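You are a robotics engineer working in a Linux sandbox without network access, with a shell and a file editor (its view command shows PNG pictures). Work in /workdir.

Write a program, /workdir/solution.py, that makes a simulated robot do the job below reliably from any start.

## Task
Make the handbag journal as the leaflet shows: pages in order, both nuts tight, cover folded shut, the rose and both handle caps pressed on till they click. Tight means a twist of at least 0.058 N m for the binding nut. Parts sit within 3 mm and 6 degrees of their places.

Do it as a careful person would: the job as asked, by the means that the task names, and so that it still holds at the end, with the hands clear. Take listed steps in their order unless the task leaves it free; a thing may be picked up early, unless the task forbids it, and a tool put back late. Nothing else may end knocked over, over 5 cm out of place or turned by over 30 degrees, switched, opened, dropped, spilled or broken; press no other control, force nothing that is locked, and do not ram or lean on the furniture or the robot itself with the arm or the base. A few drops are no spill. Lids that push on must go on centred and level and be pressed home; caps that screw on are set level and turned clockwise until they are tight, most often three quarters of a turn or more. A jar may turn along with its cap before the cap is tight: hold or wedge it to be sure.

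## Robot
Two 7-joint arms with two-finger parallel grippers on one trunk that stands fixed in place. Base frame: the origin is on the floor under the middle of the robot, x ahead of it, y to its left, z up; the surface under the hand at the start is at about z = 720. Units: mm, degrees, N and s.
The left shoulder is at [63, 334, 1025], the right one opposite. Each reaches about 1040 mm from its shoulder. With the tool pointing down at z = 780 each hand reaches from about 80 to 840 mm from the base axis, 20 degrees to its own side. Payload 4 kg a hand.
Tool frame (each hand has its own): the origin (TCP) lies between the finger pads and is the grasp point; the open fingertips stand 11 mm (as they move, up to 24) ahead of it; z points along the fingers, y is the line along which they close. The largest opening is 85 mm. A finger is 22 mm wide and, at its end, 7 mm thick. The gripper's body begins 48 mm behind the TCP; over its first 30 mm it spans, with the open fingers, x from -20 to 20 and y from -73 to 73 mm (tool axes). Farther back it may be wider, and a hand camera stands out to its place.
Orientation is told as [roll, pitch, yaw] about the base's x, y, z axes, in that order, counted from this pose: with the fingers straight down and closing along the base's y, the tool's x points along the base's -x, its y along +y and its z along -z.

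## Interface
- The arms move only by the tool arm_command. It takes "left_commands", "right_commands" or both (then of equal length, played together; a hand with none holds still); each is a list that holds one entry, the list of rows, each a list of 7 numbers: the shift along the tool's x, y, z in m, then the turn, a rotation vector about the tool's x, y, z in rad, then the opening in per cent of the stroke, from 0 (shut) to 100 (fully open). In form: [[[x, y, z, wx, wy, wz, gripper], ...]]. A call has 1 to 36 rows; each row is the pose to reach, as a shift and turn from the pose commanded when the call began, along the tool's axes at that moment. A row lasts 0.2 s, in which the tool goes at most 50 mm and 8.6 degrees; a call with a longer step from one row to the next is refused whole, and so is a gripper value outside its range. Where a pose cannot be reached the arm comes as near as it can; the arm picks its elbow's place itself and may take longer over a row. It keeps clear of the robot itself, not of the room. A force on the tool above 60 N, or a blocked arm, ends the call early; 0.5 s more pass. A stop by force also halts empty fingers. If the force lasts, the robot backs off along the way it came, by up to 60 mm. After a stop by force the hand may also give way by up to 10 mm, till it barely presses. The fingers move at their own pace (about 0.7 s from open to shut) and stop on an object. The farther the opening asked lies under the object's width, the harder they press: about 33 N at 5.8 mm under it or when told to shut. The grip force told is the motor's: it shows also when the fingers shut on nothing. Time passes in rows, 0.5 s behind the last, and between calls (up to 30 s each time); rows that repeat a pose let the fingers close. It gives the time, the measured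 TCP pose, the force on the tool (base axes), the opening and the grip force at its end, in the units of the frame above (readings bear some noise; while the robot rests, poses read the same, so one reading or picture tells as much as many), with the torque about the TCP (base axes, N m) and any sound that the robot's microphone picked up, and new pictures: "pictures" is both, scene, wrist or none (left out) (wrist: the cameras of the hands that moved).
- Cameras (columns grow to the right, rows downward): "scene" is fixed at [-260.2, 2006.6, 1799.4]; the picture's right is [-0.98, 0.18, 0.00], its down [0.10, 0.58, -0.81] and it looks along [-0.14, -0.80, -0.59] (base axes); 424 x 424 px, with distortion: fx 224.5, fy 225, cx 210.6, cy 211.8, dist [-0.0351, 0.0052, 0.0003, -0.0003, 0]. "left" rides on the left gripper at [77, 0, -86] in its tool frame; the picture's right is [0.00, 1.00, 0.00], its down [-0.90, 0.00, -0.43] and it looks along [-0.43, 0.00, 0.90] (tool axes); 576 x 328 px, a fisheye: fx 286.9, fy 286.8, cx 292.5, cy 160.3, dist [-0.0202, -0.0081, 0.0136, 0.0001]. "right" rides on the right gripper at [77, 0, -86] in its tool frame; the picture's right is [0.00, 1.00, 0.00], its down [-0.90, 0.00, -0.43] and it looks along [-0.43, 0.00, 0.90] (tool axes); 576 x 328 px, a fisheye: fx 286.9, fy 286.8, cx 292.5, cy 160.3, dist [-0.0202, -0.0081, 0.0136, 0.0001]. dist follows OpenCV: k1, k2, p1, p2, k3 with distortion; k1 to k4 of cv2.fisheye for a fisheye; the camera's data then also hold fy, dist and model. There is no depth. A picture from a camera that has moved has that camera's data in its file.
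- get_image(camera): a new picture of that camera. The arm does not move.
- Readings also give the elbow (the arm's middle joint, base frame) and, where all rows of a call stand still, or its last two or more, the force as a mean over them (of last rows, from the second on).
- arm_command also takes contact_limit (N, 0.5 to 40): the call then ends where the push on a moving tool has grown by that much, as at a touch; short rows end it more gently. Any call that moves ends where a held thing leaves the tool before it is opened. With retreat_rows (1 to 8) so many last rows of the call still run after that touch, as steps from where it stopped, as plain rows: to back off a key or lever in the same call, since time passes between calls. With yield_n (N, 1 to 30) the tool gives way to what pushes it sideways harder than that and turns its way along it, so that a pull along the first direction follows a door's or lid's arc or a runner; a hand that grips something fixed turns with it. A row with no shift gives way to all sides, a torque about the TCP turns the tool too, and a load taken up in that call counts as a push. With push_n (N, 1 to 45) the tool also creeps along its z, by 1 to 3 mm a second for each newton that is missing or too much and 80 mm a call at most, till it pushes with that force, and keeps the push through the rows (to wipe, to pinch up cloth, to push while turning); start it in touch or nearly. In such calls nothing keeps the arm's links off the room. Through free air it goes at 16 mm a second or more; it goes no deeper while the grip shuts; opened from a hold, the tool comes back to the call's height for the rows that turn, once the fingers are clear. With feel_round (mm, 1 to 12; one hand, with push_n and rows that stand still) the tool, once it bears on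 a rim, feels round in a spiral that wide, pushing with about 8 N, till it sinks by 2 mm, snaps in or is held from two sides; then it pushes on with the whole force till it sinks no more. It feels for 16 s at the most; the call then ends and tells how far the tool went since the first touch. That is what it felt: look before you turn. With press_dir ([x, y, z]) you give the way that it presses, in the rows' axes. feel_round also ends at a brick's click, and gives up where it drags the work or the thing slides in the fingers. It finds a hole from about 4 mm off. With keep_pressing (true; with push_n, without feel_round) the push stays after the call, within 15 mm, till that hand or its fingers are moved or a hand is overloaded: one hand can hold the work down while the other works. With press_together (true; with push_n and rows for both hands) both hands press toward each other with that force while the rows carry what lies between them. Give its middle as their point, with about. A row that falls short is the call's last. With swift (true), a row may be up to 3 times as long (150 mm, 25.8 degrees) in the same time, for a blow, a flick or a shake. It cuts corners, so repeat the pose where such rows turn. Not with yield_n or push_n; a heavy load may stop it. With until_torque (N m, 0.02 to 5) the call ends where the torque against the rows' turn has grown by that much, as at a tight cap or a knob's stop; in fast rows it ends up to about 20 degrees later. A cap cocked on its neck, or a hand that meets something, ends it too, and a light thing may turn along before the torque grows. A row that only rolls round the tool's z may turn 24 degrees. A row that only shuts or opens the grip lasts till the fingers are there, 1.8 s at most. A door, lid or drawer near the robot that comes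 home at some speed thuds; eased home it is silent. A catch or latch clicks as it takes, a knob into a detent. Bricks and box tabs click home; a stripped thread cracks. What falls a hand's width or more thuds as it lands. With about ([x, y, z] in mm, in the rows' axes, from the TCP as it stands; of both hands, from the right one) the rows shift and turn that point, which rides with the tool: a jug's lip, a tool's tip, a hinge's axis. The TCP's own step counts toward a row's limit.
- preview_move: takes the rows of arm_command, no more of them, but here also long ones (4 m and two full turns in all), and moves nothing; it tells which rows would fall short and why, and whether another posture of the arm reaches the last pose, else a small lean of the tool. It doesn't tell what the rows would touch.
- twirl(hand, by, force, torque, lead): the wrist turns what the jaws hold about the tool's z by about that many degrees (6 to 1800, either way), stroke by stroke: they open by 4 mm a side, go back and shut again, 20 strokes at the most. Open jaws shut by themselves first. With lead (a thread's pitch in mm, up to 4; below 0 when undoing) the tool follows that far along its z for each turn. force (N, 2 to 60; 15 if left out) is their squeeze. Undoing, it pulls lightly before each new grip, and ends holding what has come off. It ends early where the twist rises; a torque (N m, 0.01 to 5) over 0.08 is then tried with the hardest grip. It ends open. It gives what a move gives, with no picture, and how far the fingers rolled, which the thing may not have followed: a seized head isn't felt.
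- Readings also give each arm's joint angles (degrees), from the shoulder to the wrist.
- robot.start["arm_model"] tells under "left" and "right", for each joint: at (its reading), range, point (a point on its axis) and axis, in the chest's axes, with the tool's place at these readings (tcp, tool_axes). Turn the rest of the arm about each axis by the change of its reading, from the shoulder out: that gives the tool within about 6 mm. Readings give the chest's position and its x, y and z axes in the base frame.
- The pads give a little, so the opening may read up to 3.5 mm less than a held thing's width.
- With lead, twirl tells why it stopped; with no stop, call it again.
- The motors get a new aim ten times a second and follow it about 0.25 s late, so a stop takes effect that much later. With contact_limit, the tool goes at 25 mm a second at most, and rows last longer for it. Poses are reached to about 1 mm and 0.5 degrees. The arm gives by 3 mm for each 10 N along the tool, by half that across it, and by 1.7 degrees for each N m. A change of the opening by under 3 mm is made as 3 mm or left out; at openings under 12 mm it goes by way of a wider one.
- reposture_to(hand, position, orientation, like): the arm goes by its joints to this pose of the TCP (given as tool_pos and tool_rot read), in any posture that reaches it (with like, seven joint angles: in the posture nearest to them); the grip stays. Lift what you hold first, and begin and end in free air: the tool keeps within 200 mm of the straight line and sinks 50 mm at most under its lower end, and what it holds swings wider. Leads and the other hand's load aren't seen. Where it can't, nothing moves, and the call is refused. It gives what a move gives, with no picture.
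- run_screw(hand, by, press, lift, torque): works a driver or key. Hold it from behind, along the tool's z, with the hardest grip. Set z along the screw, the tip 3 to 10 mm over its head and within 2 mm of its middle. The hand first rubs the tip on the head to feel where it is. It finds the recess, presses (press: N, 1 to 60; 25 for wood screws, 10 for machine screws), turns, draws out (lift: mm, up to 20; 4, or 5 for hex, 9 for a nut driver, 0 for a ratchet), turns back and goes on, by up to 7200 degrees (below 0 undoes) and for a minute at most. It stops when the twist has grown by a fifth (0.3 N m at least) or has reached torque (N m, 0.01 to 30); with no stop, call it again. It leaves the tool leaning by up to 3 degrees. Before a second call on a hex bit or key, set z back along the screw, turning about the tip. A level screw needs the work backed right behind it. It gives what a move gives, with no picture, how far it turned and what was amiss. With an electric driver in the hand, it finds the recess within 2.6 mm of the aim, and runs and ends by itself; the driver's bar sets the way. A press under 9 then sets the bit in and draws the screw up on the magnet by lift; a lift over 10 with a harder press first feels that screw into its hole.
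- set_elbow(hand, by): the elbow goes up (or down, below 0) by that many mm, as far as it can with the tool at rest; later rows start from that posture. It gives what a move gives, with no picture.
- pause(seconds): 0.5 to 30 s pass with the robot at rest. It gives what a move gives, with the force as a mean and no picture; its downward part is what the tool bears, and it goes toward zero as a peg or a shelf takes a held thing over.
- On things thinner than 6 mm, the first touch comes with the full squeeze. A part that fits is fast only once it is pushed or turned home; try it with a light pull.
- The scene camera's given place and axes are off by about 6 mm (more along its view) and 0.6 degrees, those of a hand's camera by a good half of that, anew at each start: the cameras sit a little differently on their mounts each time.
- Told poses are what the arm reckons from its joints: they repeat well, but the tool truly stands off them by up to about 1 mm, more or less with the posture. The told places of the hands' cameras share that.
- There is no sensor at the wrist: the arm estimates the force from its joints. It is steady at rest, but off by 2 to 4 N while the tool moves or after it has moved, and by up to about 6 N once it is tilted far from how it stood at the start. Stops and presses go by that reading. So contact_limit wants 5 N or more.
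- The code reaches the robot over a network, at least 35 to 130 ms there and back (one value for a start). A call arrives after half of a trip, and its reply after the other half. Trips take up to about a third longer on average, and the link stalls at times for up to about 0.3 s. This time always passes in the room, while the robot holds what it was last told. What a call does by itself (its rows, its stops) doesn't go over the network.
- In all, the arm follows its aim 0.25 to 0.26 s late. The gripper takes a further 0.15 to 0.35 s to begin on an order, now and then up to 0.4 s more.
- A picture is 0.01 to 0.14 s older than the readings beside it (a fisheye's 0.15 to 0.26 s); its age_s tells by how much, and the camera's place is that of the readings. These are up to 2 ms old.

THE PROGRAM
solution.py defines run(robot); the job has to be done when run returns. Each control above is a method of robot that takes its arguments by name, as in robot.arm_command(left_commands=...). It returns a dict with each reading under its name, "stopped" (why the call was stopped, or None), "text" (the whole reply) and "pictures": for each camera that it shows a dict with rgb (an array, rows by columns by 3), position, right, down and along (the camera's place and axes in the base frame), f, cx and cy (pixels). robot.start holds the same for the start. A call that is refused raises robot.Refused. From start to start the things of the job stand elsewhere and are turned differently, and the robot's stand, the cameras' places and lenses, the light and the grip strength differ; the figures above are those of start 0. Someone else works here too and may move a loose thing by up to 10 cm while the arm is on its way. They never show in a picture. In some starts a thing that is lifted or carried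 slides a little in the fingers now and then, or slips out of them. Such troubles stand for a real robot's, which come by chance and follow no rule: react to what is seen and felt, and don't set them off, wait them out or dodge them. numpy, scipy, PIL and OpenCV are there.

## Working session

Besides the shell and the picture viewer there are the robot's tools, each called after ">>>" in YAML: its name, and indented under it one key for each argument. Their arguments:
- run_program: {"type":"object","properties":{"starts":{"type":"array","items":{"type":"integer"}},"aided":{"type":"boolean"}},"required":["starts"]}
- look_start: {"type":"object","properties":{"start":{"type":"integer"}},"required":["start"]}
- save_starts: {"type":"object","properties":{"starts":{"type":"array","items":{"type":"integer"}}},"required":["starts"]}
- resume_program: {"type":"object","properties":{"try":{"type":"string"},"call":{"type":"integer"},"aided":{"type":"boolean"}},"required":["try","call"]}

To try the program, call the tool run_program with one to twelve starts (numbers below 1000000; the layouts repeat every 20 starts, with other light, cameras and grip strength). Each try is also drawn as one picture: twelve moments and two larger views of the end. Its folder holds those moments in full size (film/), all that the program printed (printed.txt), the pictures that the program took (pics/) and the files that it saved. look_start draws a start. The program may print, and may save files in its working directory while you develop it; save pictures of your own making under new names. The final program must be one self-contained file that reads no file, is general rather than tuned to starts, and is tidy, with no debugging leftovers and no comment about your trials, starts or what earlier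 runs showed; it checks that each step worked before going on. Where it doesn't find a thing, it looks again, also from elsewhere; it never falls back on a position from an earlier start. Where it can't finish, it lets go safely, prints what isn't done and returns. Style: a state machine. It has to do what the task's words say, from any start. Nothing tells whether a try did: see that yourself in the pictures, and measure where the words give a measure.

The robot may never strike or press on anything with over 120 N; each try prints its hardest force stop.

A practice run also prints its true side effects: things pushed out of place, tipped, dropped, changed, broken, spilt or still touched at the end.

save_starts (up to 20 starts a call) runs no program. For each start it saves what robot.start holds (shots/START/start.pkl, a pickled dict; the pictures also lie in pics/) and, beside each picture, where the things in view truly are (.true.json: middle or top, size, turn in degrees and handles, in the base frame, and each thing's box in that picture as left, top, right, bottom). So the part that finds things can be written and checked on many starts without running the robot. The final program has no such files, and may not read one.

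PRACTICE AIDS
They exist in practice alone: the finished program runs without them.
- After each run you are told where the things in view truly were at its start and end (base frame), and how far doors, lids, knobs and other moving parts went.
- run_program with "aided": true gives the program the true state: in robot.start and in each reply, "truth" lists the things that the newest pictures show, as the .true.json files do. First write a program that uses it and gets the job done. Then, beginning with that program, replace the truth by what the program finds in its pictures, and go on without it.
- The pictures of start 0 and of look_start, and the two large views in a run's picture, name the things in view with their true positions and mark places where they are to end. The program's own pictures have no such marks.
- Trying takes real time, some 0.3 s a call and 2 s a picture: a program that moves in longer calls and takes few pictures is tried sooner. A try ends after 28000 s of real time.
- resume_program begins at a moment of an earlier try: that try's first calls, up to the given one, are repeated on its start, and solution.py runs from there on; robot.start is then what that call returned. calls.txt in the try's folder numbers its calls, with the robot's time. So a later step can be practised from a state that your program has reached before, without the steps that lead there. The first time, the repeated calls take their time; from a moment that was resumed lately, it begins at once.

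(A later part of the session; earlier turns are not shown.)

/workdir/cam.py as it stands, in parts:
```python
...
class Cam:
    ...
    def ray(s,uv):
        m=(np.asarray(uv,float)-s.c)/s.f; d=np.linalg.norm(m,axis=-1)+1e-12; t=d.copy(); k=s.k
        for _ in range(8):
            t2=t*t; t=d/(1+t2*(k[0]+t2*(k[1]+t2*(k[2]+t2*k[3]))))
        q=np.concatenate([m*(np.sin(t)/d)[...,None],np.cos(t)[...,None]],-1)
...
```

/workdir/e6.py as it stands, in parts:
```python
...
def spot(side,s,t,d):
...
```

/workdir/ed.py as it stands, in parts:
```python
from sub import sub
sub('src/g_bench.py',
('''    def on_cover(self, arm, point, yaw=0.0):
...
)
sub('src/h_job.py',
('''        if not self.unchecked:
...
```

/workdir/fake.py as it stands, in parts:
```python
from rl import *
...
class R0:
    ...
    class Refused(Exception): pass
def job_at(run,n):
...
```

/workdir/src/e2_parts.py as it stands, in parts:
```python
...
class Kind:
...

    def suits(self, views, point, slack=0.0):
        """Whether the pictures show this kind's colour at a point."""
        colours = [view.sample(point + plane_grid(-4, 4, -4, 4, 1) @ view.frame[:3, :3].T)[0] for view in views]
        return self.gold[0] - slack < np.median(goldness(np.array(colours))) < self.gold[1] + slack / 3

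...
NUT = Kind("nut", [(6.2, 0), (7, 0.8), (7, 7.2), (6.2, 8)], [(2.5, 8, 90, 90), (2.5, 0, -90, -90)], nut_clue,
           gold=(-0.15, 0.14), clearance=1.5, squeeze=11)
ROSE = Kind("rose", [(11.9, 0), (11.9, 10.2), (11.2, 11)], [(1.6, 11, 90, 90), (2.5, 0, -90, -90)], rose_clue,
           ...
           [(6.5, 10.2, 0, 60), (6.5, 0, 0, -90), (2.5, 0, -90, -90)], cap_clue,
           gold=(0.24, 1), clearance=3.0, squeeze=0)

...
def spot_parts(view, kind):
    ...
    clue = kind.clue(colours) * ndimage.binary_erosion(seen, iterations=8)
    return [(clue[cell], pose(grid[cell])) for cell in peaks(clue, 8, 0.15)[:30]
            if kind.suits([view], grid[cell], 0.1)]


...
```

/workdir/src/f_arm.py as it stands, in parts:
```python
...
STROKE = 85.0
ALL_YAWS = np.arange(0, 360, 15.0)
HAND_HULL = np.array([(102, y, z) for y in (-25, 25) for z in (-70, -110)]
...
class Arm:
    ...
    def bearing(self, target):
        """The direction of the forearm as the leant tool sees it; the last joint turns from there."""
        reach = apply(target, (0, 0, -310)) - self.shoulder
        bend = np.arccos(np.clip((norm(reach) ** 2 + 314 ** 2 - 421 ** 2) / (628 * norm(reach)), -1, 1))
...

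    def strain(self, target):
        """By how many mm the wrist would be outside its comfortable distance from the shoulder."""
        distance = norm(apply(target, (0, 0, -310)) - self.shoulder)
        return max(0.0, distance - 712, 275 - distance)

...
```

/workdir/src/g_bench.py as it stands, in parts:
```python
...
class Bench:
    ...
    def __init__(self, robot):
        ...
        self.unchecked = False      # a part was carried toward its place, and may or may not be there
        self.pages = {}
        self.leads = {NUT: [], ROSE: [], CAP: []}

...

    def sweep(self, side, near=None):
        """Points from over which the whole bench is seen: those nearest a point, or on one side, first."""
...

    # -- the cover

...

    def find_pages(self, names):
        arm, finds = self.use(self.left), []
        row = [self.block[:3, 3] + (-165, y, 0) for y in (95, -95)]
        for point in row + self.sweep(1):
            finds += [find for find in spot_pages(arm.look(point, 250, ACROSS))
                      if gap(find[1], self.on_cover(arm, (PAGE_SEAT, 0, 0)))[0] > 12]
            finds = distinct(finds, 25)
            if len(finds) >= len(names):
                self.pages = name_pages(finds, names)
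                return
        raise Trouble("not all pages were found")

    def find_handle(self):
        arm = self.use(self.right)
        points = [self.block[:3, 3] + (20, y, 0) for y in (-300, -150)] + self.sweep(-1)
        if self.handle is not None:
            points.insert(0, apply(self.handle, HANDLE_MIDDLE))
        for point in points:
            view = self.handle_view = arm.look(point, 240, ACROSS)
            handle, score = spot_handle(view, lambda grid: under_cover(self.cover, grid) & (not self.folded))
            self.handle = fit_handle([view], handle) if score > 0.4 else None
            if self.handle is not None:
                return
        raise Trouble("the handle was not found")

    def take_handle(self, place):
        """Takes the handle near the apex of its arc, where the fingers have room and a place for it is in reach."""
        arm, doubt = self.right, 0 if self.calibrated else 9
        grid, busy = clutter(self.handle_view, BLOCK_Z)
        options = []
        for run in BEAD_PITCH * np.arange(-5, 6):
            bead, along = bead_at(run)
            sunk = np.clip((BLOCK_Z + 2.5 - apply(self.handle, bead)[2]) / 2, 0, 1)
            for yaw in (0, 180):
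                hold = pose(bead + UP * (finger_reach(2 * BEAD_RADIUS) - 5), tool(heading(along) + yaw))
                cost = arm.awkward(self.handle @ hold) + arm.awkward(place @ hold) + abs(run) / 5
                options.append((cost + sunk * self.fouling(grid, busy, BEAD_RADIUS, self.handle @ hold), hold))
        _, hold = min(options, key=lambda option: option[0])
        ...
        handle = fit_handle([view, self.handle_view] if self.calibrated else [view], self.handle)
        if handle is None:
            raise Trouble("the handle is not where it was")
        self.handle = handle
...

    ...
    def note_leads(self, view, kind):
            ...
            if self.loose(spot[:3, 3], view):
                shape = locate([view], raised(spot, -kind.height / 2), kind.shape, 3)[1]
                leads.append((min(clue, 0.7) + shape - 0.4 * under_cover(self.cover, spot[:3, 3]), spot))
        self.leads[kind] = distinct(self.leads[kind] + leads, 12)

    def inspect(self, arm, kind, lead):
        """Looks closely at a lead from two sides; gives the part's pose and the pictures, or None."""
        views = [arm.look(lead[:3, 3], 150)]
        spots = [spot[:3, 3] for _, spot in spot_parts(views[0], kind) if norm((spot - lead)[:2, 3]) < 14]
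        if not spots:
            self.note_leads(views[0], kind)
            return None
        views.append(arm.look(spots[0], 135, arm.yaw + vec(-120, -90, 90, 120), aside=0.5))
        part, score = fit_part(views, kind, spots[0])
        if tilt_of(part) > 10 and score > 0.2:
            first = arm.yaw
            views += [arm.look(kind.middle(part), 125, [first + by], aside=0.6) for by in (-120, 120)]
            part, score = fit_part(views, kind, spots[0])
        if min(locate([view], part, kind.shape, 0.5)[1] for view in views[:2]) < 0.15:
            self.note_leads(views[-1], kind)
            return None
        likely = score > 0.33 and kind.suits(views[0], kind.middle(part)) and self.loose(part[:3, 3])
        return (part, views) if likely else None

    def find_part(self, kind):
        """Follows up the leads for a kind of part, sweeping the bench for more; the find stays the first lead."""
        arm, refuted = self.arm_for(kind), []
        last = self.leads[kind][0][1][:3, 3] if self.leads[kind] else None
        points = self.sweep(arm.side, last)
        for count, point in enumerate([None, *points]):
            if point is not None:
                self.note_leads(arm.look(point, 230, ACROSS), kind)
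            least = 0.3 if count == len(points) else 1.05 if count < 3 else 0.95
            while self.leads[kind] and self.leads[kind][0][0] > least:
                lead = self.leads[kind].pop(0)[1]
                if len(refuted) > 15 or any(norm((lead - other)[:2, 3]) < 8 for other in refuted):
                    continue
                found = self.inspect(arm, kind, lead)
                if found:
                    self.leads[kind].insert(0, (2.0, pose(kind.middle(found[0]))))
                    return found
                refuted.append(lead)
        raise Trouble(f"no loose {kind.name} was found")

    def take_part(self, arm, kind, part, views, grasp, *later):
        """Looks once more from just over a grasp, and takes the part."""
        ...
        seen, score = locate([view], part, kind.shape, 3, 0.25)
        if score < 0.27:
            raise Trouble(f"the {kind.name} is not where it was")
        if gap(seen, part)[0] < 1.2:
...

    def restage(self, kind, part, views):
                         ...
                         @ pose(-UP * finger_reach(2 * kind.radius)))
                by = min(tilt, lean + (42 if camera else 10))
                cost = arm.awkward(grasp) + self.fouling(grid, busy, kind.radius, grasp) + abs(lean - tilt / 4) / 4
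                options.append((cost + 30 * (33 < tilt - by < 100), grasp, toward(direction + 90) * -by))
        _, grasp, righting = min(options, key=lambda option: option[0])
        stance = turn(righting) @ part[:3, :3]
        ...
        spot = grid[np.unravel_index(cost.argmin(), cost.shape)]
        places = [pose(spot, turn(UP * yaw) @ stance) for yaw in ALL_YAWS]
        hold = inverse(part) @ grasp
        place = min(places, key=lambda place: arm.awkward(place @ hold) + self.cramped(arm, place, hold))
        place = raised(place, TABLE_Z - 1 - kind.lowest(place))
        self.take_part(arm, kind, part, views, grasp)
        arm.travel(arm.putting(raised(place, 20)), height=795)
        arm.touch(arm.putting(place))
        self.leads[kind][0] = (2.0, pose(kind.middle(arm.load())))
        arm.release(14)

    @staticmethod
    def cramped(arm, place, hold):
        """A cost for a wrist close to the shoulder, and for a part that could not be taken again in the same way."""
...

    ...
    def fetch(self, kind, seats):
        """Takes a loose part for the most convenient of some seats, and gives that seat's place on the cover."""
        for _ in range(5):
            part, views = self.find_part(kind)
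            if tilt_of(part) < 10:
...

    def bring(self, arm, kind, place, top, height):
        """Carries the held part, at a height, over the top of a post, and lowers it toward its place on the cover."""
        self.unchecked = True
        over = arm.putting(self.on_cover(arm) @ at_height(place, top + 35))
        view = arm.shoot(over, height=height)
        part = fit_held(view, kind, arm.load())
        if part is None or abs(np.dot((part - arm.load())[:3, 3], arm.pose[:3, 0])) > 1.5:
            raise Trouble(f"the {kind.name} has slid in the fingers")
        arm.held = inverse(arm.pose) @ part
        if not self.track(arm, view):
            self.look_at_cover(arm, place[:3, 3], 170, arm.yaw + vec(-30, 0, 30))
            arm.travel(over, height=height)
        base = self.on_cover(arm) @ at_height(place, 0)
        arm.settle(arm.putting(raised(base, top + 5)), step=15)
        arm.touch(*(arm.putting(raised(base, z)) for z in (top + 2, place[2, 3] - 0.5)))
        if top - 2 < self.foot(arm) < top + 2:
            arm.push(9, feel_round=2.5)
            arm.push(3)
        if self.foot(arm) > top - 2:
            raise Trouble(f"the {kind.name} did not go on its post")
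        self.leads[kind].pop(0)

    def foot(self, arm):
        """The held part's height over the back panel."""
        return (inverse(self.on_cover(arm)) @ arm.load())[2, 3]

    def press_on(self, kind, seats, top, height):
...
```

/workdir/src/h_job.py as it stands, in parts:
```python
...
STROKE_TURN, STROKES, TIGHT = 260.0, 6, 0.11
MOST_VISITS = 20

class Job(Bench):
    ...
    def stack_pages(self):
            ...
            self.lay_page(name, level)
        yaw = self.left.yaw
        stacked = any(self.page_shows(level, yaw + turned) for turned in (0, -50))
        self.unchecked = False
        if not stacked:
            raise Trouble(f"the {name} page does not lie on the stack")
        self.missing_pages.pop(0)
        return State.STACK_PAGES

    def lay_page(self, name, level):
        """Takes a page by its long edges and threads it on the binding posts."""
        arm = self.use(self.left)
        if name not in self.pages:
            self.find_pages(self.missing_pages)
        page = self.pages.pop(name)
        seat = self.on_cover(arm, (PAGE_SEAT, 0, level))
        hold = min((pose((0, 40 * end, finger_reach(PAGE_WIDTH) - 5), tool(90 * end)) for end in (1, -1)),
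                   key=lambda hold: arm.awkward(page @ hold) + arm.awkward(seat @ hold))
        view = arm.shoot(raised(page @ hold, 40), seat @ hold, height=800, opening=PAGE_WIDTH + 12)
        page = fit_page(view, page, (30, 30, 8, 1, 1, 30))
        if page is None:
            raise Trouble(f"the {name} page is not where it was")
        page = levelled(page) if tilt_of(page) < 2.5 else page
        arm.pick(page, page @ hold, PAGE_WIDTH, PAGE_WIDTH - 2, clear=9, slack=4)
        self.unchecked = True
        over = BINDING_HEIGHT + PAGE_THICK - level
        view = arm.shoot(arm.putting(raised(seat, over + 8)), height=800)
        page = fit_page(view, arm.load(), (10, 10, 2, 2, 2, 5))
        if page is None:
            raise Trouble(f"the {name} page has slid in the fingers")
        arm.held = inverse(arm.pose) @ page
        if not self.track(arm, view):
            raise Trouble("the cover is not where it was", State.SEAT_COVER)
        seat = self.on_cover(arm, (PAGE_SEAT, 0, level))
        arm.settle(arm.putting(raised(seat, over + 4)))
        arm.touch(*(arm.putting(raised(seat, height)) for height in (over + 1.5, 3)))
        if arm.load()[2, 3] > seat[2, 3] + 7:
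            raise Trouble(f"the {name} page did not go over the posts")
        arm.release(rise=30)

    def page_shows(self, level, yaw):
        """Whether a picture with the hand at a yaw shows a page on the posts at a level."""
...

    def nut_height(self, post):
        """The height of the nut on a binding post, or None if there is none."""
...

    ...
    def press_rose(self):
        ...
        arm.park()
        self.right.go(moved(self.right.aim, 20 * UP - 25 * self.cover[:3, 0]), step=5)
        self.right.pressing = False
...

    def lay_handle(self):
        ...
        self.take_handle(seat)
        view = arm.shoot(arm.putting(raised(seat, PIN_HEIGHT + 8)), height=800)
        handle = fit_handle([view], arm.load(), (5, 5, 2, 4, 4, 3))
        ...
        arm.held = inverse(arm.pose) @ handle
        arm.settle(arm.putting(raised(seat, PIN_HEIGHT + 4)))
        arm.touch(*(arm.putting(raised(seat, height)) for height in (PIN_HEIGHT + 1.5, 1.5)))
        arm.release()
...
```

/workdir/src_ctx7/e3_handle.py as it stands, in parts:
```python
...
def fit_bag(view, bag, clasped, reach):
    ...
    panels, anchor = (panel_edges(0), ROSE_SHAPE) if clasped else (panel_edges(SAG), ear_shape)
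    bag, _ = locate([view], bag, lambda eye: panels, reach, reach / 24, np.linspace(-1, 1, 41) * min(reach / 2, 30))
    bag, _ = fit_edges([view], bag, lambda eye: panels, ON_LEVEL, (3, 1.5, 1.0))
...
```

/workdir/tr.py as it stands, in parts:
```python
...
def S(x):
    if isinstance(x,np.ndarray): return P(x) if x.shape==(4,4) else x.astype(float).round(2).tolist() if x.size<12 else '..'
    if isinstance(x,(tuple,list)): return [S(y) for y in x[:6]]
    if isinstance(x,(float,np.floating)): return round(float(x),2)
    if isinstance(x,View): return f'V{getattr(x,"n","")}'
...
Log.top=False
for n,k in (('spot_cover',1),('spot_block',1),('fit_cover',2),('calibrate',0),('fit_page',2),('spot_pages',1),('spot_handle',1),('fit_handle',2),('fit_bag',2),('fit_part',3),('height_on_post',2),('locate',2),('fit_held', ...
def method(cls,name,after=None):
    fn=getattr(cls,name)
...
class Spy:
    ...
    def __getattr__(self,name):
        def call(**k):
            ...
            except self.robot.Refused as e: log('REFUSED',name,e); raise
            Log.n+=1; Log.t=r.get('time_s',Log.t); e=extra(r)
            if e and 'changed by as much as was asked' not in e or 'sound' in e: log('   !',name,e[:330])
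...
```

```bash
cd /workdir && cat > t.py <<'E'
from parts_db import *
from collections import defaultdict
truth=defaultdict(list)
for name,k,ns,pt,res in cases('02[56]*'):
    if res[1]>0.37 and not (name=='025_start16' and ns[0]==197): truth[name,k].append((ns[0],vec(*res[0][0]),res[0][2]))
R=defaultdict(list)
for d in sorted(glob.glob('runs/02[56]*')):
    name=d.split('/')[-1]; r,j=job_at(name,10**6)
    for l in open(d+'/log.txt'):
        m=re.search(r'leads (\w+) V(\d+)',l)
        if not m: continue
        k,n=m[1],int(m[2]); kind=KINDS[k]; v=r(n); _,j=job_at(name,n)
        grid, colours, seen = v.overhead(BOARD_Z + 6, 1.0, 1.2)
        clue = kind.clue(colours) * ndimage.binary_erosion(seen, iterations=8)
        for cell in peaks(clue, 8, 0.15)[:30]:
            p=grid[cell]
            if not j.loose(p,v): continue
            g=np.median(goldness(v.sample(p + plane_grid(-4, 4, -4, 4, 1) @ v.frame[:3, :3].T)[0]))
            if not kind.gold[0]-.1<g<kind.gold[1]+.04: continue
            sc=[locate([v],kind.lying(p,*st),kind.shape,3)[1] for st in ROUGH_STANCES]
            tr=[t for t in truth[name,k] if t[0]>=n-12 and norm((t[1]-p)[:2])<13]
            R[k].append((bool(tr),tr[0][2] if tr else -1,float(clue[cell]),float(g),sc[0],max(sc[1:]),bool(under_cover(j.cover,p)),name,n,p[:2].round().tolist()))
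pickle.dump(R,open('leads.pkl','wb'))
E
time python3 t.py; cat > t.py <<'E'
import pickle,numpy as np
np.set_printoptions(suppress=True,precision=2,linewidth=200)
R=pickle.load(open('leads.pkl','rb'))
for k,rows in R.items():
    A=np.array([r[:7] for r in rows],float); q=np.minimum(A[:,2],.7)+np.maximum(A[:,4],A[:,5])-.4*A[:,6]
    T=A[:,0]>0; tip=T&(A[:,1]>10); 
    print(k,T.sum(),(~T).sum(),'gold true',np.percentile(A[T,3],[0,5,20,50,100]),'false',np.percentile(A[~T,3],[50,90,97,100]))
    print('  q true',np.percentile(q[T&~tip],[0,5,20,50,100]),'tipped',np.sort(q[tip]),'false',np.percentile(q[~T],[50,90,97,99,100]))
    if k=='cap':
        G=A[:,3]>.22; print('  gated false',(G&~T).sum(),np.sort(q[G&~T])[::-1][:25]); print([ (rows[i][7][4:],*rows[i][8:]) for i in np.argsort(-q*(G&~T))[:8]])
    else: print([ (rows[i][7][4:],*rows[i][8:],round(q[i],2)) for i in np.argsort(-q*(~T))[:8]])
E
python3 t.py
```

```text
rose 21 194 gold true [-0.1  -0.08 -0.06 -0.04 -0.01] false [-0.03  0.03  0.07  0.13]
  q true [0.71 0.76 0.92 1.25 1.33] tipped [0.89 0.92 0.92 1.4 ] false [0.26 0.46 0.52 0.55 0.64]
[('start2', 140, [425.0, 194.0], np.float64(0.64)), ('start2', 141, [496.0, -213.0], np.float64(0.55)), ('start2', 140, [553.0, -24.0], np.float64(0.55)), ('start2', 139, [418.0, 194.0], np.float64(0.54)), ('start2', 140, [522.0, -24.0], np.float64(0.54)), ('start2', 140, [583.0, 42.0], np.float64(0.53)), ('start2', 140, [490.0, -24.0], np.float64(0.52)), ('start0', 122, [544.0, 161.0], np.float64(0.51))]
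cap 35 403 gold true [0.26 0.32 0.33 0.35 0.38] false [0.18 0.22 0.25 0.34]
  q true [0.75 0.76 0.92 1.09 1.3 ] tipped [0.79 0.84 0.87 0.88 0.9 ] false [0.49 0.72 0.76 0.82 1.21]
  gated false 39 [1.21 0.9  0.89 0.81 0.78 0.74 0.48 0.47 0.43 0.43 0.36 0.36 0.36 0.35 0.35 0.34 0.34 0.34 0.34 0.33 0.33 0.33 0.32 0.31 0.31]
[('start14', 264, [377.0, -181.0]), ('start18', 359, [577.0, -69.0]), ('start18', 380, [582.0, -65.0]), ('start18', 358, [585.0, -66.0]), ('start18', 377, [595.0, -70.0]), ('start18', 401, [597.0, -69.0]), ('start18', 363, [582.0, -58.0]), ('start11', 286, [398.0, -105.0])]
nut 30 1079 gold true [-0.   -0.    0.01  0.02  0.11] false [0.05 0.12 0.15 0.18]
  q true [0.89 1.1  1.18 1.24 1.36] tipped [0.35 0.89 0.94 0.96 0.97 0.97 0.97 0.97 0.98 1.04 1.04 1.04] false [0.36 0.63 0.78 0.87 1.24]
[('start13', 130, [505.0, 472.0], np.float64(1.24)), ('start21', 149, [658.0, 514.0], np.float64(1.16)), ('start16', 220, [644.0, -330.0], np.float64(1.02)), ('start16', 133, [644.0, -331.0], np.float64(1.01)), ('start29', 131, [454.0, 245.0], np.float64(1.01)), ('start16', 176, [643.0, -331.0], np.float64(0.97)), ('start23', 153, [439.0, 238.0], np.float64(0.9)), ('start16', 173, [545.0, -59.0], np.float64(0.9))]
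real	0m53.397s
user	0m52.970s
sys	0m0.710s
```

```bash
cd /workdir && cat > t.py <<'E'
from sub import sub
sub('src/e2_parts.py',
('def suits(self, views, point, slack=0.0):','def suits(self, views, point):'),
('return self.gold[0] - slack < np.median(goldness(np.array(colours))) < self.gold[1] + slack / 3','return self.gold[0] < np.median(goldness(np.array(colours))) < self.gold[1]'),
('gold=(0.24, 1)','gold=(0.23, 1)'),('gold=(-0.15, 0.14)','gold=(-0.15, 0.15)'),
('''    return [(clue[cell], pose(grid[cell])) for cell in peaks(clue, 8, 0.15)[:30]
            if kind.suits([view], grid[cell], 0.1)]
''','''    return [(clue[cell], pose(grid[cell])) for cell in peaks(clue, 8, 0.15)[:40] if kind.suits([view], grid[cell])]
'''))
s=open('src/g_bench.py').read()
def between(a,b,new):
    global s
    i=s.index(a); j=s.index(b,i); s=s[:i]+new+s[j:]
between('    def sweep(self','    # -- the cover','''    def sweep(self, arm, *first):
        """Points to look at: where the arm last let go, some others, and then the whole bench from there outward."""
        first = [point for point in (arm.let_go_at, *first) if point is not None]
        columns = (320, 60) if self.right.pressing else (320, 30, -240)
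        rest = [self.block[:3, 3] + (x, arm.side * y, 0) for y in columns for x in (-140, 20)]
        return first + (sorted(rest, key=lambda point: norm(point - first[0])) if first else rest)

''')
between('    def find_pages(self','    def take_handle','''    def find_pages(self, names):
        """Finds all the pages the first time, and notes their colours; later, at least the first of some names."""
        arm, finds, again = self.use(self.left), [], self.colours is not None
        colours, seat = self.colours or PAGE_COLOURS, self.on_cover(arm, (PAGE_SEAT, 0, 0))
        for count, point in enumerate(self.sweep(arm, *(self.block[:3, 3] + (-165, y, 0) for y in (95, -95)))):
            view = arm.look(point, 250, ACROSS)
            for z, tilt in ((PAGE_Z - 6, 8), (PAGE_Z + 4, 8), (PAGE_Z + 16, 8)) if again else ((PAGE_Z, 0),):
                finds += [find for find in spot_pages(view, z, tilt) if norm((find[1] - seat)[:2, 3]) > 8
                          or names[0] in name_colours([find[2]], colours, PAGE_ORDER)]
            finds = [self.without_glare(find) for find in distinct(finds, 20)]
            named = name_colours([find[2] for find in finds], colours, names)
            if len(named) == len(names) or again and count >= 2 and names[0] in named:
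                self.pages = {name: finds[index][1] for name, index in named.items()}
                self.colours = self.colours or {name: finds[index][2] for name, index in named.items()}
                return
        raise Trouble("the pages were not found")

    def without_glare(self, find):
        """A page that shows white from afar is looked at closely, as its colour may be drowned."""
        quality, page, colour = find
        if colour.min() < 240 or quality == np.inf:
            return find
        view = self.left.look(page[:3, 3], 135, aside=0.4)
        return np.inf, page, page_colour(view, fit_page(view, page, ANY_WAY) if False else page)

    def find_handle(self):
        arm = self.use(self.right)
        last = None if self.handle is None else apply(self.handle, HANDLE_MIDDLE)
        for point in self.sweep(arm, last, *(self.block[:3, 3] + (20, y, 0) for y in (-300, -150))):
            view = self.handle_view = arm.look(point, 240, ACROSS)
            handle, score = spot_handle(view, lambda grid: under_cover(self.cover, grid) & (not self.folded))
            self.handle = fit_handle([view], handle) if score > 0.4 else None
            if self.handle is not None:
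                return
        raise Trouble("the handle was not found")

'''.replace("fit_page(view, page, ANY_WAY) if False else page","page"))
between('                shape = locate([view], raised(spot','                leads.append','''                shape = max(locate([view], kind.lying(spot[:3, 3], *stance), kind.shape, 3)[1] for stance in ROUGH_STANCES)
''')
between('    def inspect(self','    def take_part','''    def inspect(self, arm, kind, lead):
        """Looks closely at a lead from two sides, and at both ends if it lies tipped; gives the part and the pictures."""
        views = [arm.look(lead[:3, 3], 150)]
        spots = [spot[:3, 3] for _, spot in spot_parts(views[0], kind) if norm((spot - lead)[:2, 3]) < 14]
        if spots:
            views.append(arm.look(spots[0], 145, arm.yaw + vec(-120, -90, 90, 120), aside=0.5))
            part, score = fit_part(views, kind, spots[0])
            if score > 0.22 and kind.suits(views, kind.middle(part)) and self.loose(part[:3, 3]):
                if 10 < tilt_of(part) < 170 or score < 0.4:
                    views += [arm.look(kind.middle(part), 145, heading(part[:3, 2]) + end + vec(-20, 0, 20), aside=0.75)
                              for end in (0, 180)]
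                    part, score = fit_part(views, kind, spots[0])
                if score > 0.3 and min(locate([view], part, kind.shape, 0.5)[1] for view in views[:2]) > 0.15:
                    return part, views
        self.note_leads(views[0], kind)
        return None

    def find_part(self, kind):
        """Follows up the leads for a kind of part, sweeping the bench for more; the find stays the first lead.

        Places where grasps came to nothing are left till last.
        """
        arm, refuted = self.arm_for(kind), []
        points = self.sweep(arm, self.leads[kind][0][1][:3, 3] if self.leads[kind] else None)
        for count, point in enumerate([None, *points]):
            if point is not None:
                self.note_leads(arm.look(point, 230, ACROSS), kind)
            last = count == len(points)
            while self.leads[kind] and self.leads[kind][0][0] > (0.3 if last else 1.0 if count < 3 else 0.85):
                lead = self.leads[kind].pop(0)[1]
                if len(refuted) > 15 or any(norm((lead - other)[:2, 3]) < 8 for other in refuted):
                    continue
                if not last and sum(norm((lead - grasp)[:2, 3]) < 14 for grasp in arm.fumbles) > 2:
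                    self.leads[kind].append((0.31, lead))
                    continue
                found = self.inspect(arm, kind, lead)
                if found:
                    self.leads[kind].insert(0, (2.0, pose(kind.middle(found[0]))))
                    return found
                refuted.append(lead)
        raise Trouble(f"no loose {kind.name} was found")

''')
open('src/g_bench.py','w').write(s)
sub('src/g_bench.py',
('''        if score < 0.27:
''','''        if score < 0.25:
            arm.fumbles.append(grasp)
'''),
('''        self.pages = {}
''','''        self.pages, self.colours = {}, None
'''),
('by = min(tilt, lean + (42 if camera else 10))','by = min(tilt, lean + (54 if camera else 10))'),
)
E
python3 t.py; grep -n "def restage" -A48 src/g_bench.py | head -5; grep -h "touch\|grip\|fit_part" runs/026_start30/log.txt | awk '{n=substr($1,2)+0} n>=425' | cut -c1-210 | head -24
```

```text
263:    def restage(self, kind, part, views):
264-        """Sets a part down on a free spot nearby, turned as far toward upright as one grasp allows."""
265-        arm, tilt = self.arm_for(kind), tilt_of(part)
266-        middle, floor = kind.middle(part), kind.lowest(part)
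267-        grid, busy = clutter(views[0], floor)
[430 910s]    fit_part ['V427', 'V430'] rose [375.33, 52.1, 732.0] -> [([375.5, 57.6, 738.2], 27.0, 93.0), 0.59]
[436 927s]    fit_part ['V427', 'V430', 'V433', 'V436'] rose [375.33, 52.1, 732.0] -> [([375.6, 57.5, 738.0], 27.0, 91.6), 0.44]
[441 940s]    left touch ([381.5, 45.4, 766.2], -64.0, 154.0) ([381.5, 45.4, 753.2], -64.0, 154.0) -> True ([381.1, 45.4, 758.5], -64.4, 154.2) w 40.0 F [-0.6, -1.3, 0.4] q [43, 54, -5, 82, 11, 68, 9]
[443 942s]    left grip 0 -> None ([381.0, 45.3, 761.1], -64.4, 154.3) w 22.0 F [0.5, 0.4, 1.2] q [43, 54, -5, 82, 11, 68, 9]
[447 950s]    left touch ([374.2, 76.0, 744.7], 40.5, 137.7) -> True ([373.7, 76.5, 752.8], 40.9, 137.3) w 22.0 F [-0.9, -2.7, -1.0] q [90, 56, 32, 112, 24, 33, -131]
[448 952s]    left grip 36.0 -> None ([373.8, 75.7, 752.9], 40.9, 137.3) w 36.0 F [0.1, -1.5, 0.5] q [90, 56, 32, 112, 24, 33, -131]
[455 963s]    fit_part ['V452', 'V455'] rose [384.12, 83.55, 732.0] -> [([384.8, 84.5, 737.2], 179.7, 179.0), 0.69]
[461 981s]    fit_part ['V452', 'V455', 'V458', 'V461'] rose [384.12, 83.55, 732.0] -> [([384.8, 84.5, 737.2], 179.7, 179.0), 0.68]
[466 997s]    left touch ([377.3, 82.4, 766.4], -165.0, 154.0) ([377.3, 82.4, 753.4], -165.0, 154.0) -> False ([377.3, 82.3, 753.0], -165.0, 153.9) w 40.4 F [-1.5, 1.1, -1.8] q [43, 43, -17, 126, 88, 36, 24]
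[467 998s]    left grip 0 -> None ([377.4, 82.5, 753.9], -165.0, 153.9) w 24.0 F [1.2, 1.7, -1.3] q [43, 43, -17, 126, 87, 36, 25]
[471 1009s]    left touch ([379.2, 112.7, 747.3], 45.0, 138.1) -> True ([379.4, 112.9, 754.5], 45.2, 137.7) w 23.6 F [-0.3, -1.0, 0.9] q [78, 52, 19, 115, 42, 36, -148]
[472 1011s]    left grip 37.6 -> None ([379.3, 113.0, 754.6], 45.2, 137.7) w 37.6 F [-0.3, -0.9, 1.0] q [78, 52, 19, 115, 42, 36, -148]
[479 1022s]    fit_part ['V476', 'V479'] rose [383.89, 121.45, 732.0] -> [([388.4, 126.9, 737.8], -44.5, 91.0), 0.45]
[485 1039s]    fit_part ['V476', 'V479', 'V482', 'V485'] rose [383.89, 121.45, 732.0] -> [([388.7, 127.2, 738.4], -47.7, 93.6), 0.47]
[490 1054s]    left touch ([379.2, 117.2, 766.0], -134.0, 154.0) ([379.2, 117.2, 753.0], -134.0, 154.0) -> False ([379.9, 117.1, 754.0], -133.9, 153.9) w 40.4 F [2.2, 0.2, 1.3] q [32, 48, -30, 118, 69, 52, 17]
[491 1056s]    left grip 0 -> None ([379.6, 117.4, 753.1], -133.9, 153.9) w 23.6 F [-0.2, -1.5, -0.1] q [32, 48, -30, 118, 70, 52, 16]
[495 1066s]    left touch ([383.4, 153.6, 741.8], 61.1, 138.1) -> True ([383.8, 154.0, 751.2], 61.2, 138.3) w 23.6 F [-0.9, -0.5, 0.2] q [65, 52, 11, 111, 39, 45, -153]
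[496 1067s]    left grip 37.6 -> None ([383.7, 154.0, 751.3], 61.2, 138.3) w 37.2 F [-0.5, -0.3, 0.0] q [65, 52, 11, 111, 39, 45, -153]
[503 1079s]    fit_part ['V500', 'V503'] rose [387.68, 160.5, 732.0] -> [([387.4, 159.9, 737.4], 179.7, 178.9), 0.7]
[509 1096s]    fit_part ['V500', 'V503', 'V506', 'V509'] rose [387.68, 160.5, 732.0] -> [([387.2, 159.9, 736.9], 179.9, 179.1), 0.69]
[514 1113s]    left touch ([380.5, 156.0, 766.2], -150.0, 154.0) ([380.5, 156.0, 753.2], -150.0, 154.0) -> False ([380.7, 154.9, 752.9], -150.0, 153.8) w 40.4 F [1.1, -1.0, 0.3] q [27, 46, -31, 130, 89, 47, 14]
[515 1114s]    left grip 0 -> None ([380.6, 154.9, 753.1], -150.0, 153.8) w 23.6 F [1.1, -1.1, 0.3] q [27, 46, -31, 130, 89, 47, 14]
[519 1125s]    left touch ([379.6, 109.9, 747.6], 45.0, 138.2) -> True ([379.6, 109.5, 754.7], 44.8, 138.4) w 23.6 F [1.1, 0.1, -0.2] q [61, 51, -4, 114, 59, 51, -163]
[520 1126s]    left grip 37.6 -> None ([379.3, 109.3, 754.8], 45.1, 138.1) w 37.6 F [1.7, -2.1, 0.2] q [61, 51, -4, 114, 59, 51, -163]
```

```bash
cd /workdir && cat > t.py <<'E'
from sub import sub
s=open('src/g_bench.py').read()
def between(a,b,new):
    global s
    i=s.index(a); j=s.index(b,i); s=s[:i]+new+s[j:]
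between('                by = min(tilt, lean + (54','        _, grasp, righting','''                by = min(tilt, lean + (10 if not camera else 44 if tilt < 100 else 54))
                short = max(0, tilt - by - (25 if tilt < 120 else 100))
                cost = self.cramped(arm, grasp) + self.fouling(grid, busy, kind.radius, grasp) + abs(lean - tilt / 4) / 4
                options.append((cost + 2 * short, grasp, toward(direction + 90) * -by))
''')
between('        places = [pose(spot, turn(UP * yaw) @ stance)','        place = raised(place, TABLE_Z','''        hold = inverse(part) @ grasp

        def trouble_at(place):
            again = pose(spot, turn(swing(UP, place[:3, 2]) / 4) @ TOOL_DOWN)
            return (self.cramped(arm, place @ hold) + (tilt_of(place) > 40) * arm.strain(again)
                    + max(0, 430 - norm(apply(place @ hold, WRIST) - arm.shoulder)) / 5)

        place = min((pose(spot, turn(UP * yaw) @ stance) for yaw in ALL_YAWS), key=trouble_at)
''')
between('    @staticmethod\n    def cramped','    @staticmethod\n    def fouling','''    def cramped(self, arm, target):
        """A cost for an awkward pose, and for one that brings the hand's body low over the cover."""
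        u, v, z = apply(inverse(self.cover) @ target, HAND_HULL).T
        return arm.awkward(target) + 2 * np.max((50 - z)[(abs(u) < 110) & (abs(v) < 100)], initial=0)

''')
between('    def bring(self','    def foot(self','''    def bring(self, arm, kind, place, top, height):
        """Carries the held part, at a height, over the top of a post, and lowers it toward its place on the cover."""
        for _ in range(2):
            over = arm.putting(self.on_cover(arm) @ at_height(place, top + 35))
            view = arm.shoot(over, height=height)
            part = fit_held(view, kind, arm.load())
            if part is None or abs(np.dot((part - arm.load())[:3, 3], arm.pose[:3, 0])) > 1.5:
                raise Trouble(f"the {kind.name} has slid in the fingers")
            arm.held = inverse(arm.pose) @ part
            if not self.track(arm, view):
                self.look_at_cover(arm, place[:3, 3], 170, arm.yaw + vec(-30, 0, 30))
                arm.travel(arm.putting(self.on_cover(arm) @ at_height(place, top + 35)), height=height)
            base = self.on_cover(arm) @ at_height(place, 0)
            arm.settle(arm.putting(raised(base, top + 6)), step=15)
            self.unchecked = True
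            arm.touch(*(arm.putting(raised(base, z)) for z in (top + 2, place[2, 3] - 0.5)))
            if self.foot(arm) > top - 2:
                arm.push(9, feel_round=2.5)
                arm.push(3)
            if self.foot(arm) < top - 2 and norm((arm.load() - base)[:2, 3]) < 3.5:
                self.leads[kind].pop(0)
                return
            self.unchecked = False
        raise Trouble(f"the {kind.name} did not go on its post")

''')
open('src/g_bench.py','w').write(s)
sub('src/g_bench.py',('''        for _ in range(5):
            part, views = self.find_part(kind)''','''        for _ in range(8):
            part, views = self.find_part(kind)'''),
('arm.travel(arm.putting(raised(place, 20)), height=795)','arm.travel(arm.putting(raised(place, 25)), height=800)'))
sub('src/f_arm.py',('ALL_YAWS = np','WRIST = vec(0, 0, -310)\nALL_YAWS = np'),
('reach = apply(target, (0, 0, -310))','reach = apply(target, WRIST)'),('norm(apply(target, (0, 0, -310)) - self.shoulder)','norm(apply(target, WRIST) - self.shoulder)'))

s=open('src/h_job.py').read()
between('        yaw = self.left.yaw\n        stacked','    def nut_height','''        yaw = self.left.yaw
        stacked = any(self.page_shows(name, level, yaw + turned) for turned in (0, -50))
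        self.unchecked = False
        if not stacked:
            raise Trouble(f"the {name} page does not lie on the stack")
        self.missing_pages.pop(0)
        return State.STACK_PAGES

    def lay_page(self, name, level):
        """Takes a page by its long edges and threads it on the binding posts."""
        arm = self.use(self.left)
        if name not in self.pages:
            self.find_pages(self.missing_pages)
        page = self.pages.pop(name)
        seat = self.on_cover(arm, (PAGE_SEAT, 0, level))
        hold = min((pose((0, run, finger_reach(PAGE_WIDTH) - 5), tool(np.sign(run) * 90)) for run in (40, -40)),
                   key=lambda hold: arm.awkward(page @ hold) + arm.awkward(seat @ hold))
        view = arm.shoot(raised(page @ hold, 40), seat @ hold, height=800, opening=PAGE_WIDTH + 12)
        page = fit_page(view, page, (30, 30, 8, 1, 1, 30))
        if page is None:
            raise Trouble(f"the {name} page is not where it was")
        page = levelled(page) if tilt_of(page) < 2.5 else page
        arm.pick(page, page @ hold, PAGE_WIDTH, PAGE_WIDTH - 2, clear=9, slack=4)
        over = BINDING_HEIGHT + PAGE_THICK - level
        for _ in range(3):
            view = arm.shoot(arm.putting(raised(seat, over + 22)), height=810)
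            page = likeliest([view], arm.slips(range(-16, 17, 4)), lambda eye: PAGE_OUTLINE, 3)
            page = fit_page(view, page, (10, 10, 3, 3, 3, 5), reach=3)
            if page is None:
                raise Trouble(f"the {name} page has slid in the fingers")
            arm.held = inverse(arm.pose) @ page
            if not self.track(arm, view):
                raise Trouble("the cover is not where it was", State.SEAT_COVER)
            seat = self.on_cover(arm, (PAGE_SEAT, 0, level))
            arm.settle(arm.putting(raised(seat, over + 4)), step=10)
            self.unchecked = True
            arm.touch(*(arm.putting(raised(seat, height)) for height in (over + 1.5, 3)))
            if arm.load()[2, 3] < seat[2, 3] + over - 3:
                arm.release(rise=30)
                return
            self.unchecked = False
        raise Trouble(f"the {name} page did not go over the posts")

    def page_shows(self, name, level, yaw):
        """Whether a picture with the hand at a yaw shows a page on the posts at a level, and not the one below."""
        view = self.look_at_cover(self.use(self.left), (PAGE_SEAT, 0, level), 135, [yaw], aside=0.25)
        seat = self.on_cover(self.left, (PAGE_SEAT, 0, level))
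        page = fit_page(view, seat, (5, 5, 5, 1, 1, 5), reach=2)
        return (page is not None and (abs(page - seat)[:3, 3] < 2.5).all()
                and name in name_colours([page_colour(view, page)], self.colours, PAGE_ORDER[:PAGE_ORDER.index(name) + 1][-2:]))

''')
between('        view = arm.shoot(arm.putting(raised(seat, PIN_HEIGHT + 8))','        if handle is None:\n            raise Trouble("the handle has slid','''        view = arm.shoot(arm.putting(raised(seat, 45)), height=CARRY_Z)
        handle = likeliest([view], arm.slips((-18, -12, -6, 0, 6, 12, 18), (-6, 0, 6)), handle_shape, 3)
        handle = fit_handle([view], handle, (5, 5, 3, 6, 6, 3))
''')
open('src/h_job.py','w').write(s)
sub('src/h_job.py',('''        arm.settle(arm.putting(raised(seat, PIN_HEIGHT + 4)))
''','''        arm.go(arm.putting(raised(seat, 45)))
        arm.settle(arm.putting(raised(seat, PIN_HEIGHT + 4)), step=10)
'''),
('self.right.go(moved(self.right.aim, 20 * UP - 25 * self.cover[:3, 0]), step=5)','self.right.go(raised(self.right.aim, 25), step=5)'),
('MOST_VISITS = 20','MOST_VISITS = 25'))
E
python3 t.py; ./lg.sh 026_start23 360 400 230 | head -40
```

```text
[362 793s] == LAY_HANDLE real 2901
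[364 798s] fit_bag V364 ([506.7,100.2,734.8] 91.2,0.0) -> ([504.2,92.0,734.8] 96.8,0.0)
[364 798s] fit_handle ['V364'] ([508.2,58.2,737.8] 96.8,0.0) -> None
[365 802s] spot_handle V365 -> [([570.2,-233.3,736.0] -60.0,0.0),0.8]
[365 802s] fit_handle ['V365'] ([570.2,-233.3,736.0] -60.0,0.0) -> ([570.5,-233.9,728.8] -60.1,5.3)
[367 806s] fit_handle ['V367','V365'] ([570.5,-233.9,728.8] -60.1,5.3) -> ([570.3,-234.1,727.3] -60.2,7.0)
[369 811s] right touch ([532.0,-147.1,773.3] 22.3,173.0) ([532.0,-147.1,757.3] 22.3,173.0) -> True ([531.9,-147.6,760.0] 22.1,173.0) w 28.1 F [-2.3,-0.4,1.3]
[371 813s] ! arm_command stopped in row 1 (right hand): the held thing left the tool; the commanded pose is now the measured one
[371 813s] right grip 0 ([532.3,-147.3,761.2] 22.1,172.6) w 0.0 F [-1.6,0.3,-0.6]
[371 813s] XX Trouble the fingers did not close on the part
[372 814s] right grip 6.0 ([532.4,-147.4,761.4] 22.1,172.6) w 5.9 F [-1.3,0.3,-0.8]
[373 816s] == LAY_HANDLE real 2923
[375 820s] fit_bag V375 ([504.2,92.0,734.8] 96.8,0.0) -> ([504.6,92.0,734.8] 96.4,0.0)
[375 820s] fit_handle ['V375'] ([508.4,58.2,737.8] 96.4,0.0) -> None
[376 823s] spot_handle V376 -> [([537.1,-232.4,736.0] -80.0,0.0),0.82]
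[376 823s] fit_handle ['V376'] ([537.1,-232.4,736.0] -80.0,0.0) -> ([538.3,-233.0,733.4] -79.2,3.7)
[378 830s] fit_handle ['V378','V376'] ([538.3,-233.0,733.4] -79.2,3.7) -> ([538.4,-233.1,732.6] -79.4,4.7)
[380 835s] right touch ([482.9,-160.0,774.1] -130.5,175.3) ([482.9,-160.0,758.1] -130.5,175.3) -> False ([482.3,-159.1,759.0] -130.3,175.1) w 28.1 F [-1.2,1.3,3.0]
[381 836s] right grip 0 ([482.7,-159.5,759.0] -130.7,175.2) w 10.4 F [0.8,0.2,0.8]
[384 844s] fit_handle ['V384'] ([508.6,58.3,761.7] 96.3,0.4) -> None
[384 844s] XX Trouble the handle has slid in the fingers
[388 853s] right touch ([482.7,-159.5,759.0] -130.7,175.2) -> False ([482.3,-159.0,759.0] -130.7,175.5) w 10.4 F [-2.2,0.8,1.9]
[389 854s] right grip 16.4 ([482.4,-159.1,759.2] -130.8,175.4) w 15.9 F [-1.7,0.6,1.2]
[390 856s] == LAY_HANDLE real 2973
[392 863s] fit_bag V392 ([504.6,92.0,734.8] 96.4,0.0) -> None
[393 865s] fit_bag V393 ([504.6,92.0,734.8] 96.4,0.0) -> None
[394 867s] fit_bag V394 ([504.6,92.0,734.8] 96.4,0.0) -> None
[394 867s] XX Trouble the cover is not where it was
[395 867s] ! get_image taken
[396 867s] ! get_image taken
```

```bash
cd /workdir && cat > t.py <<'E'
from sub import sub
sub('src/g_bench.py',('colour.min() < 240','colour.min() < 235'))
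sub('src/e3_handle.py',('min(reach / 2, 30)','min(reach / 2, 45)'))
sub('tr.py',("Log.n+=1; Log.t=r.get('time_s',Log.t); e=extra(r)","Log.n+=1; Log.t=r.get('time_s',Log.t); e=extra(r)[:400].partition('truth')[0]; Log.truth=r.get('truth') or getattr(Log,'truth',None)"),
("def method(cls,name,after=None):","""_fp=fit_part
def fit_part(views,kind,point):
    r=_fp(views,kind,point); T=[t for t in (getattr(Log,'truth',None) or []) if kind.name in t['name']]; m=kind.middle(r[0])
    if T:
        t=min(T,key=lambda t:norm(t['centre']-m)); log('     true',t['centre'],'yaw',t['yaw'],'tilt',t['tilt'],'| fit',m.round(1).tolist(),'dir',round(heading(r[0][:3,2])),'tilt',round(tilt_of(r[0])))
    return r
def method(cls,name,after=None):"""),
("('fit_held',3),","('fit_held',3),('likeliest',1),"),
("if isinstance(x,(tuple,list)): return [S(y) for y in x[:6]]","if isinstance(x,(tuple,list)): return [S(y) for y in x[:6]]\n    if isinstance(x,np.ndarray) and x.shape==(3,): return [round(float(y),1) for y in x]"))
E
python3 t.py
cat > opt.py <<'E'

import os
START=int(os.getcwd().split('start')[-1].split('_')[0])
rng=np.random.default_rng(START)
LIMIT={s.name:12 for s in State}; LIMIT.update({"FOLD_FRONT":2,"FOLD_FLAP":4,"CHECK":1}); TMAX=1300
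PLAN={}
if START in (40,41,42): STOP="SET_NUTS"; PLAN={'STACK_PAGES':[1,0,1,0,1,0,1,0,1,0]}; TMAX=700
elif START in (43,44,45): SKIP=("STACK_PAGES",); STOP="TIGHTEN_NUTS"; PLAN={'SET_NUTS':[1,1,1,0,1,1,1,0]}; TMAX=900
else: SKIP=("SET_NUTS","TIGHTEN_NUTS"); PLAN={'PRESS_ROSE':[1,0],'LAY_HANDLE':[1,0],'PRESS_CAPS':[1,0,1,0]}
_pick=Arm.pick
def pick(self,thing,grasp,width,squeeze,**k):
    _pick(self,thing,grasp,width,squeeze,**k)
    st=SNAPS[max(SNAPS)][0]
    if sys._getframe(2).f_code.co_name=='restage' or not PLAN.get(st) or not PLAN[st].pop(0): return
    f=rng.choice([0,0,.4,.8]); goal=pickle.loads(SNAPS[max(SNAPS)][1])['cover'][:3,3]
    if st in('PRESS_ROSE',): f=min(f,.4)
    up=at_height(self.aim,805 if st!='LAY_HANDLE' or not f else 835); self.go(up,step=20)
    up=moved(up,f*(goal-up[:3,3])*[1,1,0]); lean=rng.uniform(-1,1)*(8 if st in('STACK_PAGES','LAY_HANDLE') else 35)
    up=pivoted(up,apply(up,UP*20),up[:3,1]*lean)
    self.move(up,step=25); log('   DROP',f,round(lean),P(self.load()))
    self.grip(self.width+8); self.move(raised(self.aim,15)); self.grip(squeeze)
    raise Trouble('dropped on purpose')
Arm.pick=pick
import sys
E
./mk.sh src/[a-z]*.py tr.py res.py opt.py && python3 -c "
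import ast;ast.parse(open('solution.py').read())" && awk 'length>120{print FILENAME": "FNR}' src/*.py; cat > t.py <<'E'
from fake import *
import time
# offline smoke tests of the new page and handle code
r,j=job_at('026_start28',68); v=r(68); a=j.left; a.pose=v.hand; a.width=53.6
a.held=inverse(a.pose)@flat((546.8,13.1,769.1),89.1)
t=time.time(); p=likeliest([v],a.slips(range(-16,17,4)),lambda e:PAGE_OUTLINE,3); print(P(p),P(fit_page(v,p,(10,10,3,3,3,5),reach=3)),time.time()-t)
t=time.time(); f=[x for z in (731,741,753) for x in spot_pages(r(32),z,8)]; print([(round(q,2),P(p)) for q,p,c in distinct(f,20)],time.time()-t)
print(name_colours([x[2] for x in distinct(f,20)],PAGE_COLOURS,list(PAGE_ORDER)), name_colours([],PAGE_COLOURS,list(PAGE_ORDER)))
r,j=job_at('026_start23',384); v=r(384); a=j.right; a.pose=v.hand; a.width=10.4
a.held=inverse(a.pose)@flat((508.6,58.3,761.7),96.3)
t=time.time(); h=likeliest([v],a.slips((-18,-12,-6,0,6,12,18),(-6,0,6)),handle_shape,3); print(P(h),P(fit_handle([v],h,(5,5,3,6,6,3))),time.time()-t)
E
python3 t.py
```

```text
src/g_bench.py: 205
src/g_bench.py: 210
src/g_bench.py: 276
src/h_job.py: 143
([547.3, 13.11, 763.82], 89.12, 4.0) ([548.08, 12.87, 765.17], 89.12, 3.83) 0.6032493114471436
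[(2.57, ([382.81, 108.61, 738.42], 89.12, 0.98)), (2.53, ([381.45, 16.72, 737.73], 89.18, 1.69)), (2.49, ([380.21, -75.05, 738.25], 89.16, 1.83)), (2.21, ([384.06, 201.04, 736.43], 89.25, 0.61))] 4.31647253036499
{'kraft': np.int64(1), 'green': np.int64(3), 'cream': np.int64(2), 'pink': np.int64(0)} {}
([510.39, 56.48, 749.58], 96.16, 6.0) ([510.75, 56.98, 749.33], 95.21, 8.0) 3.3796093463897705
```

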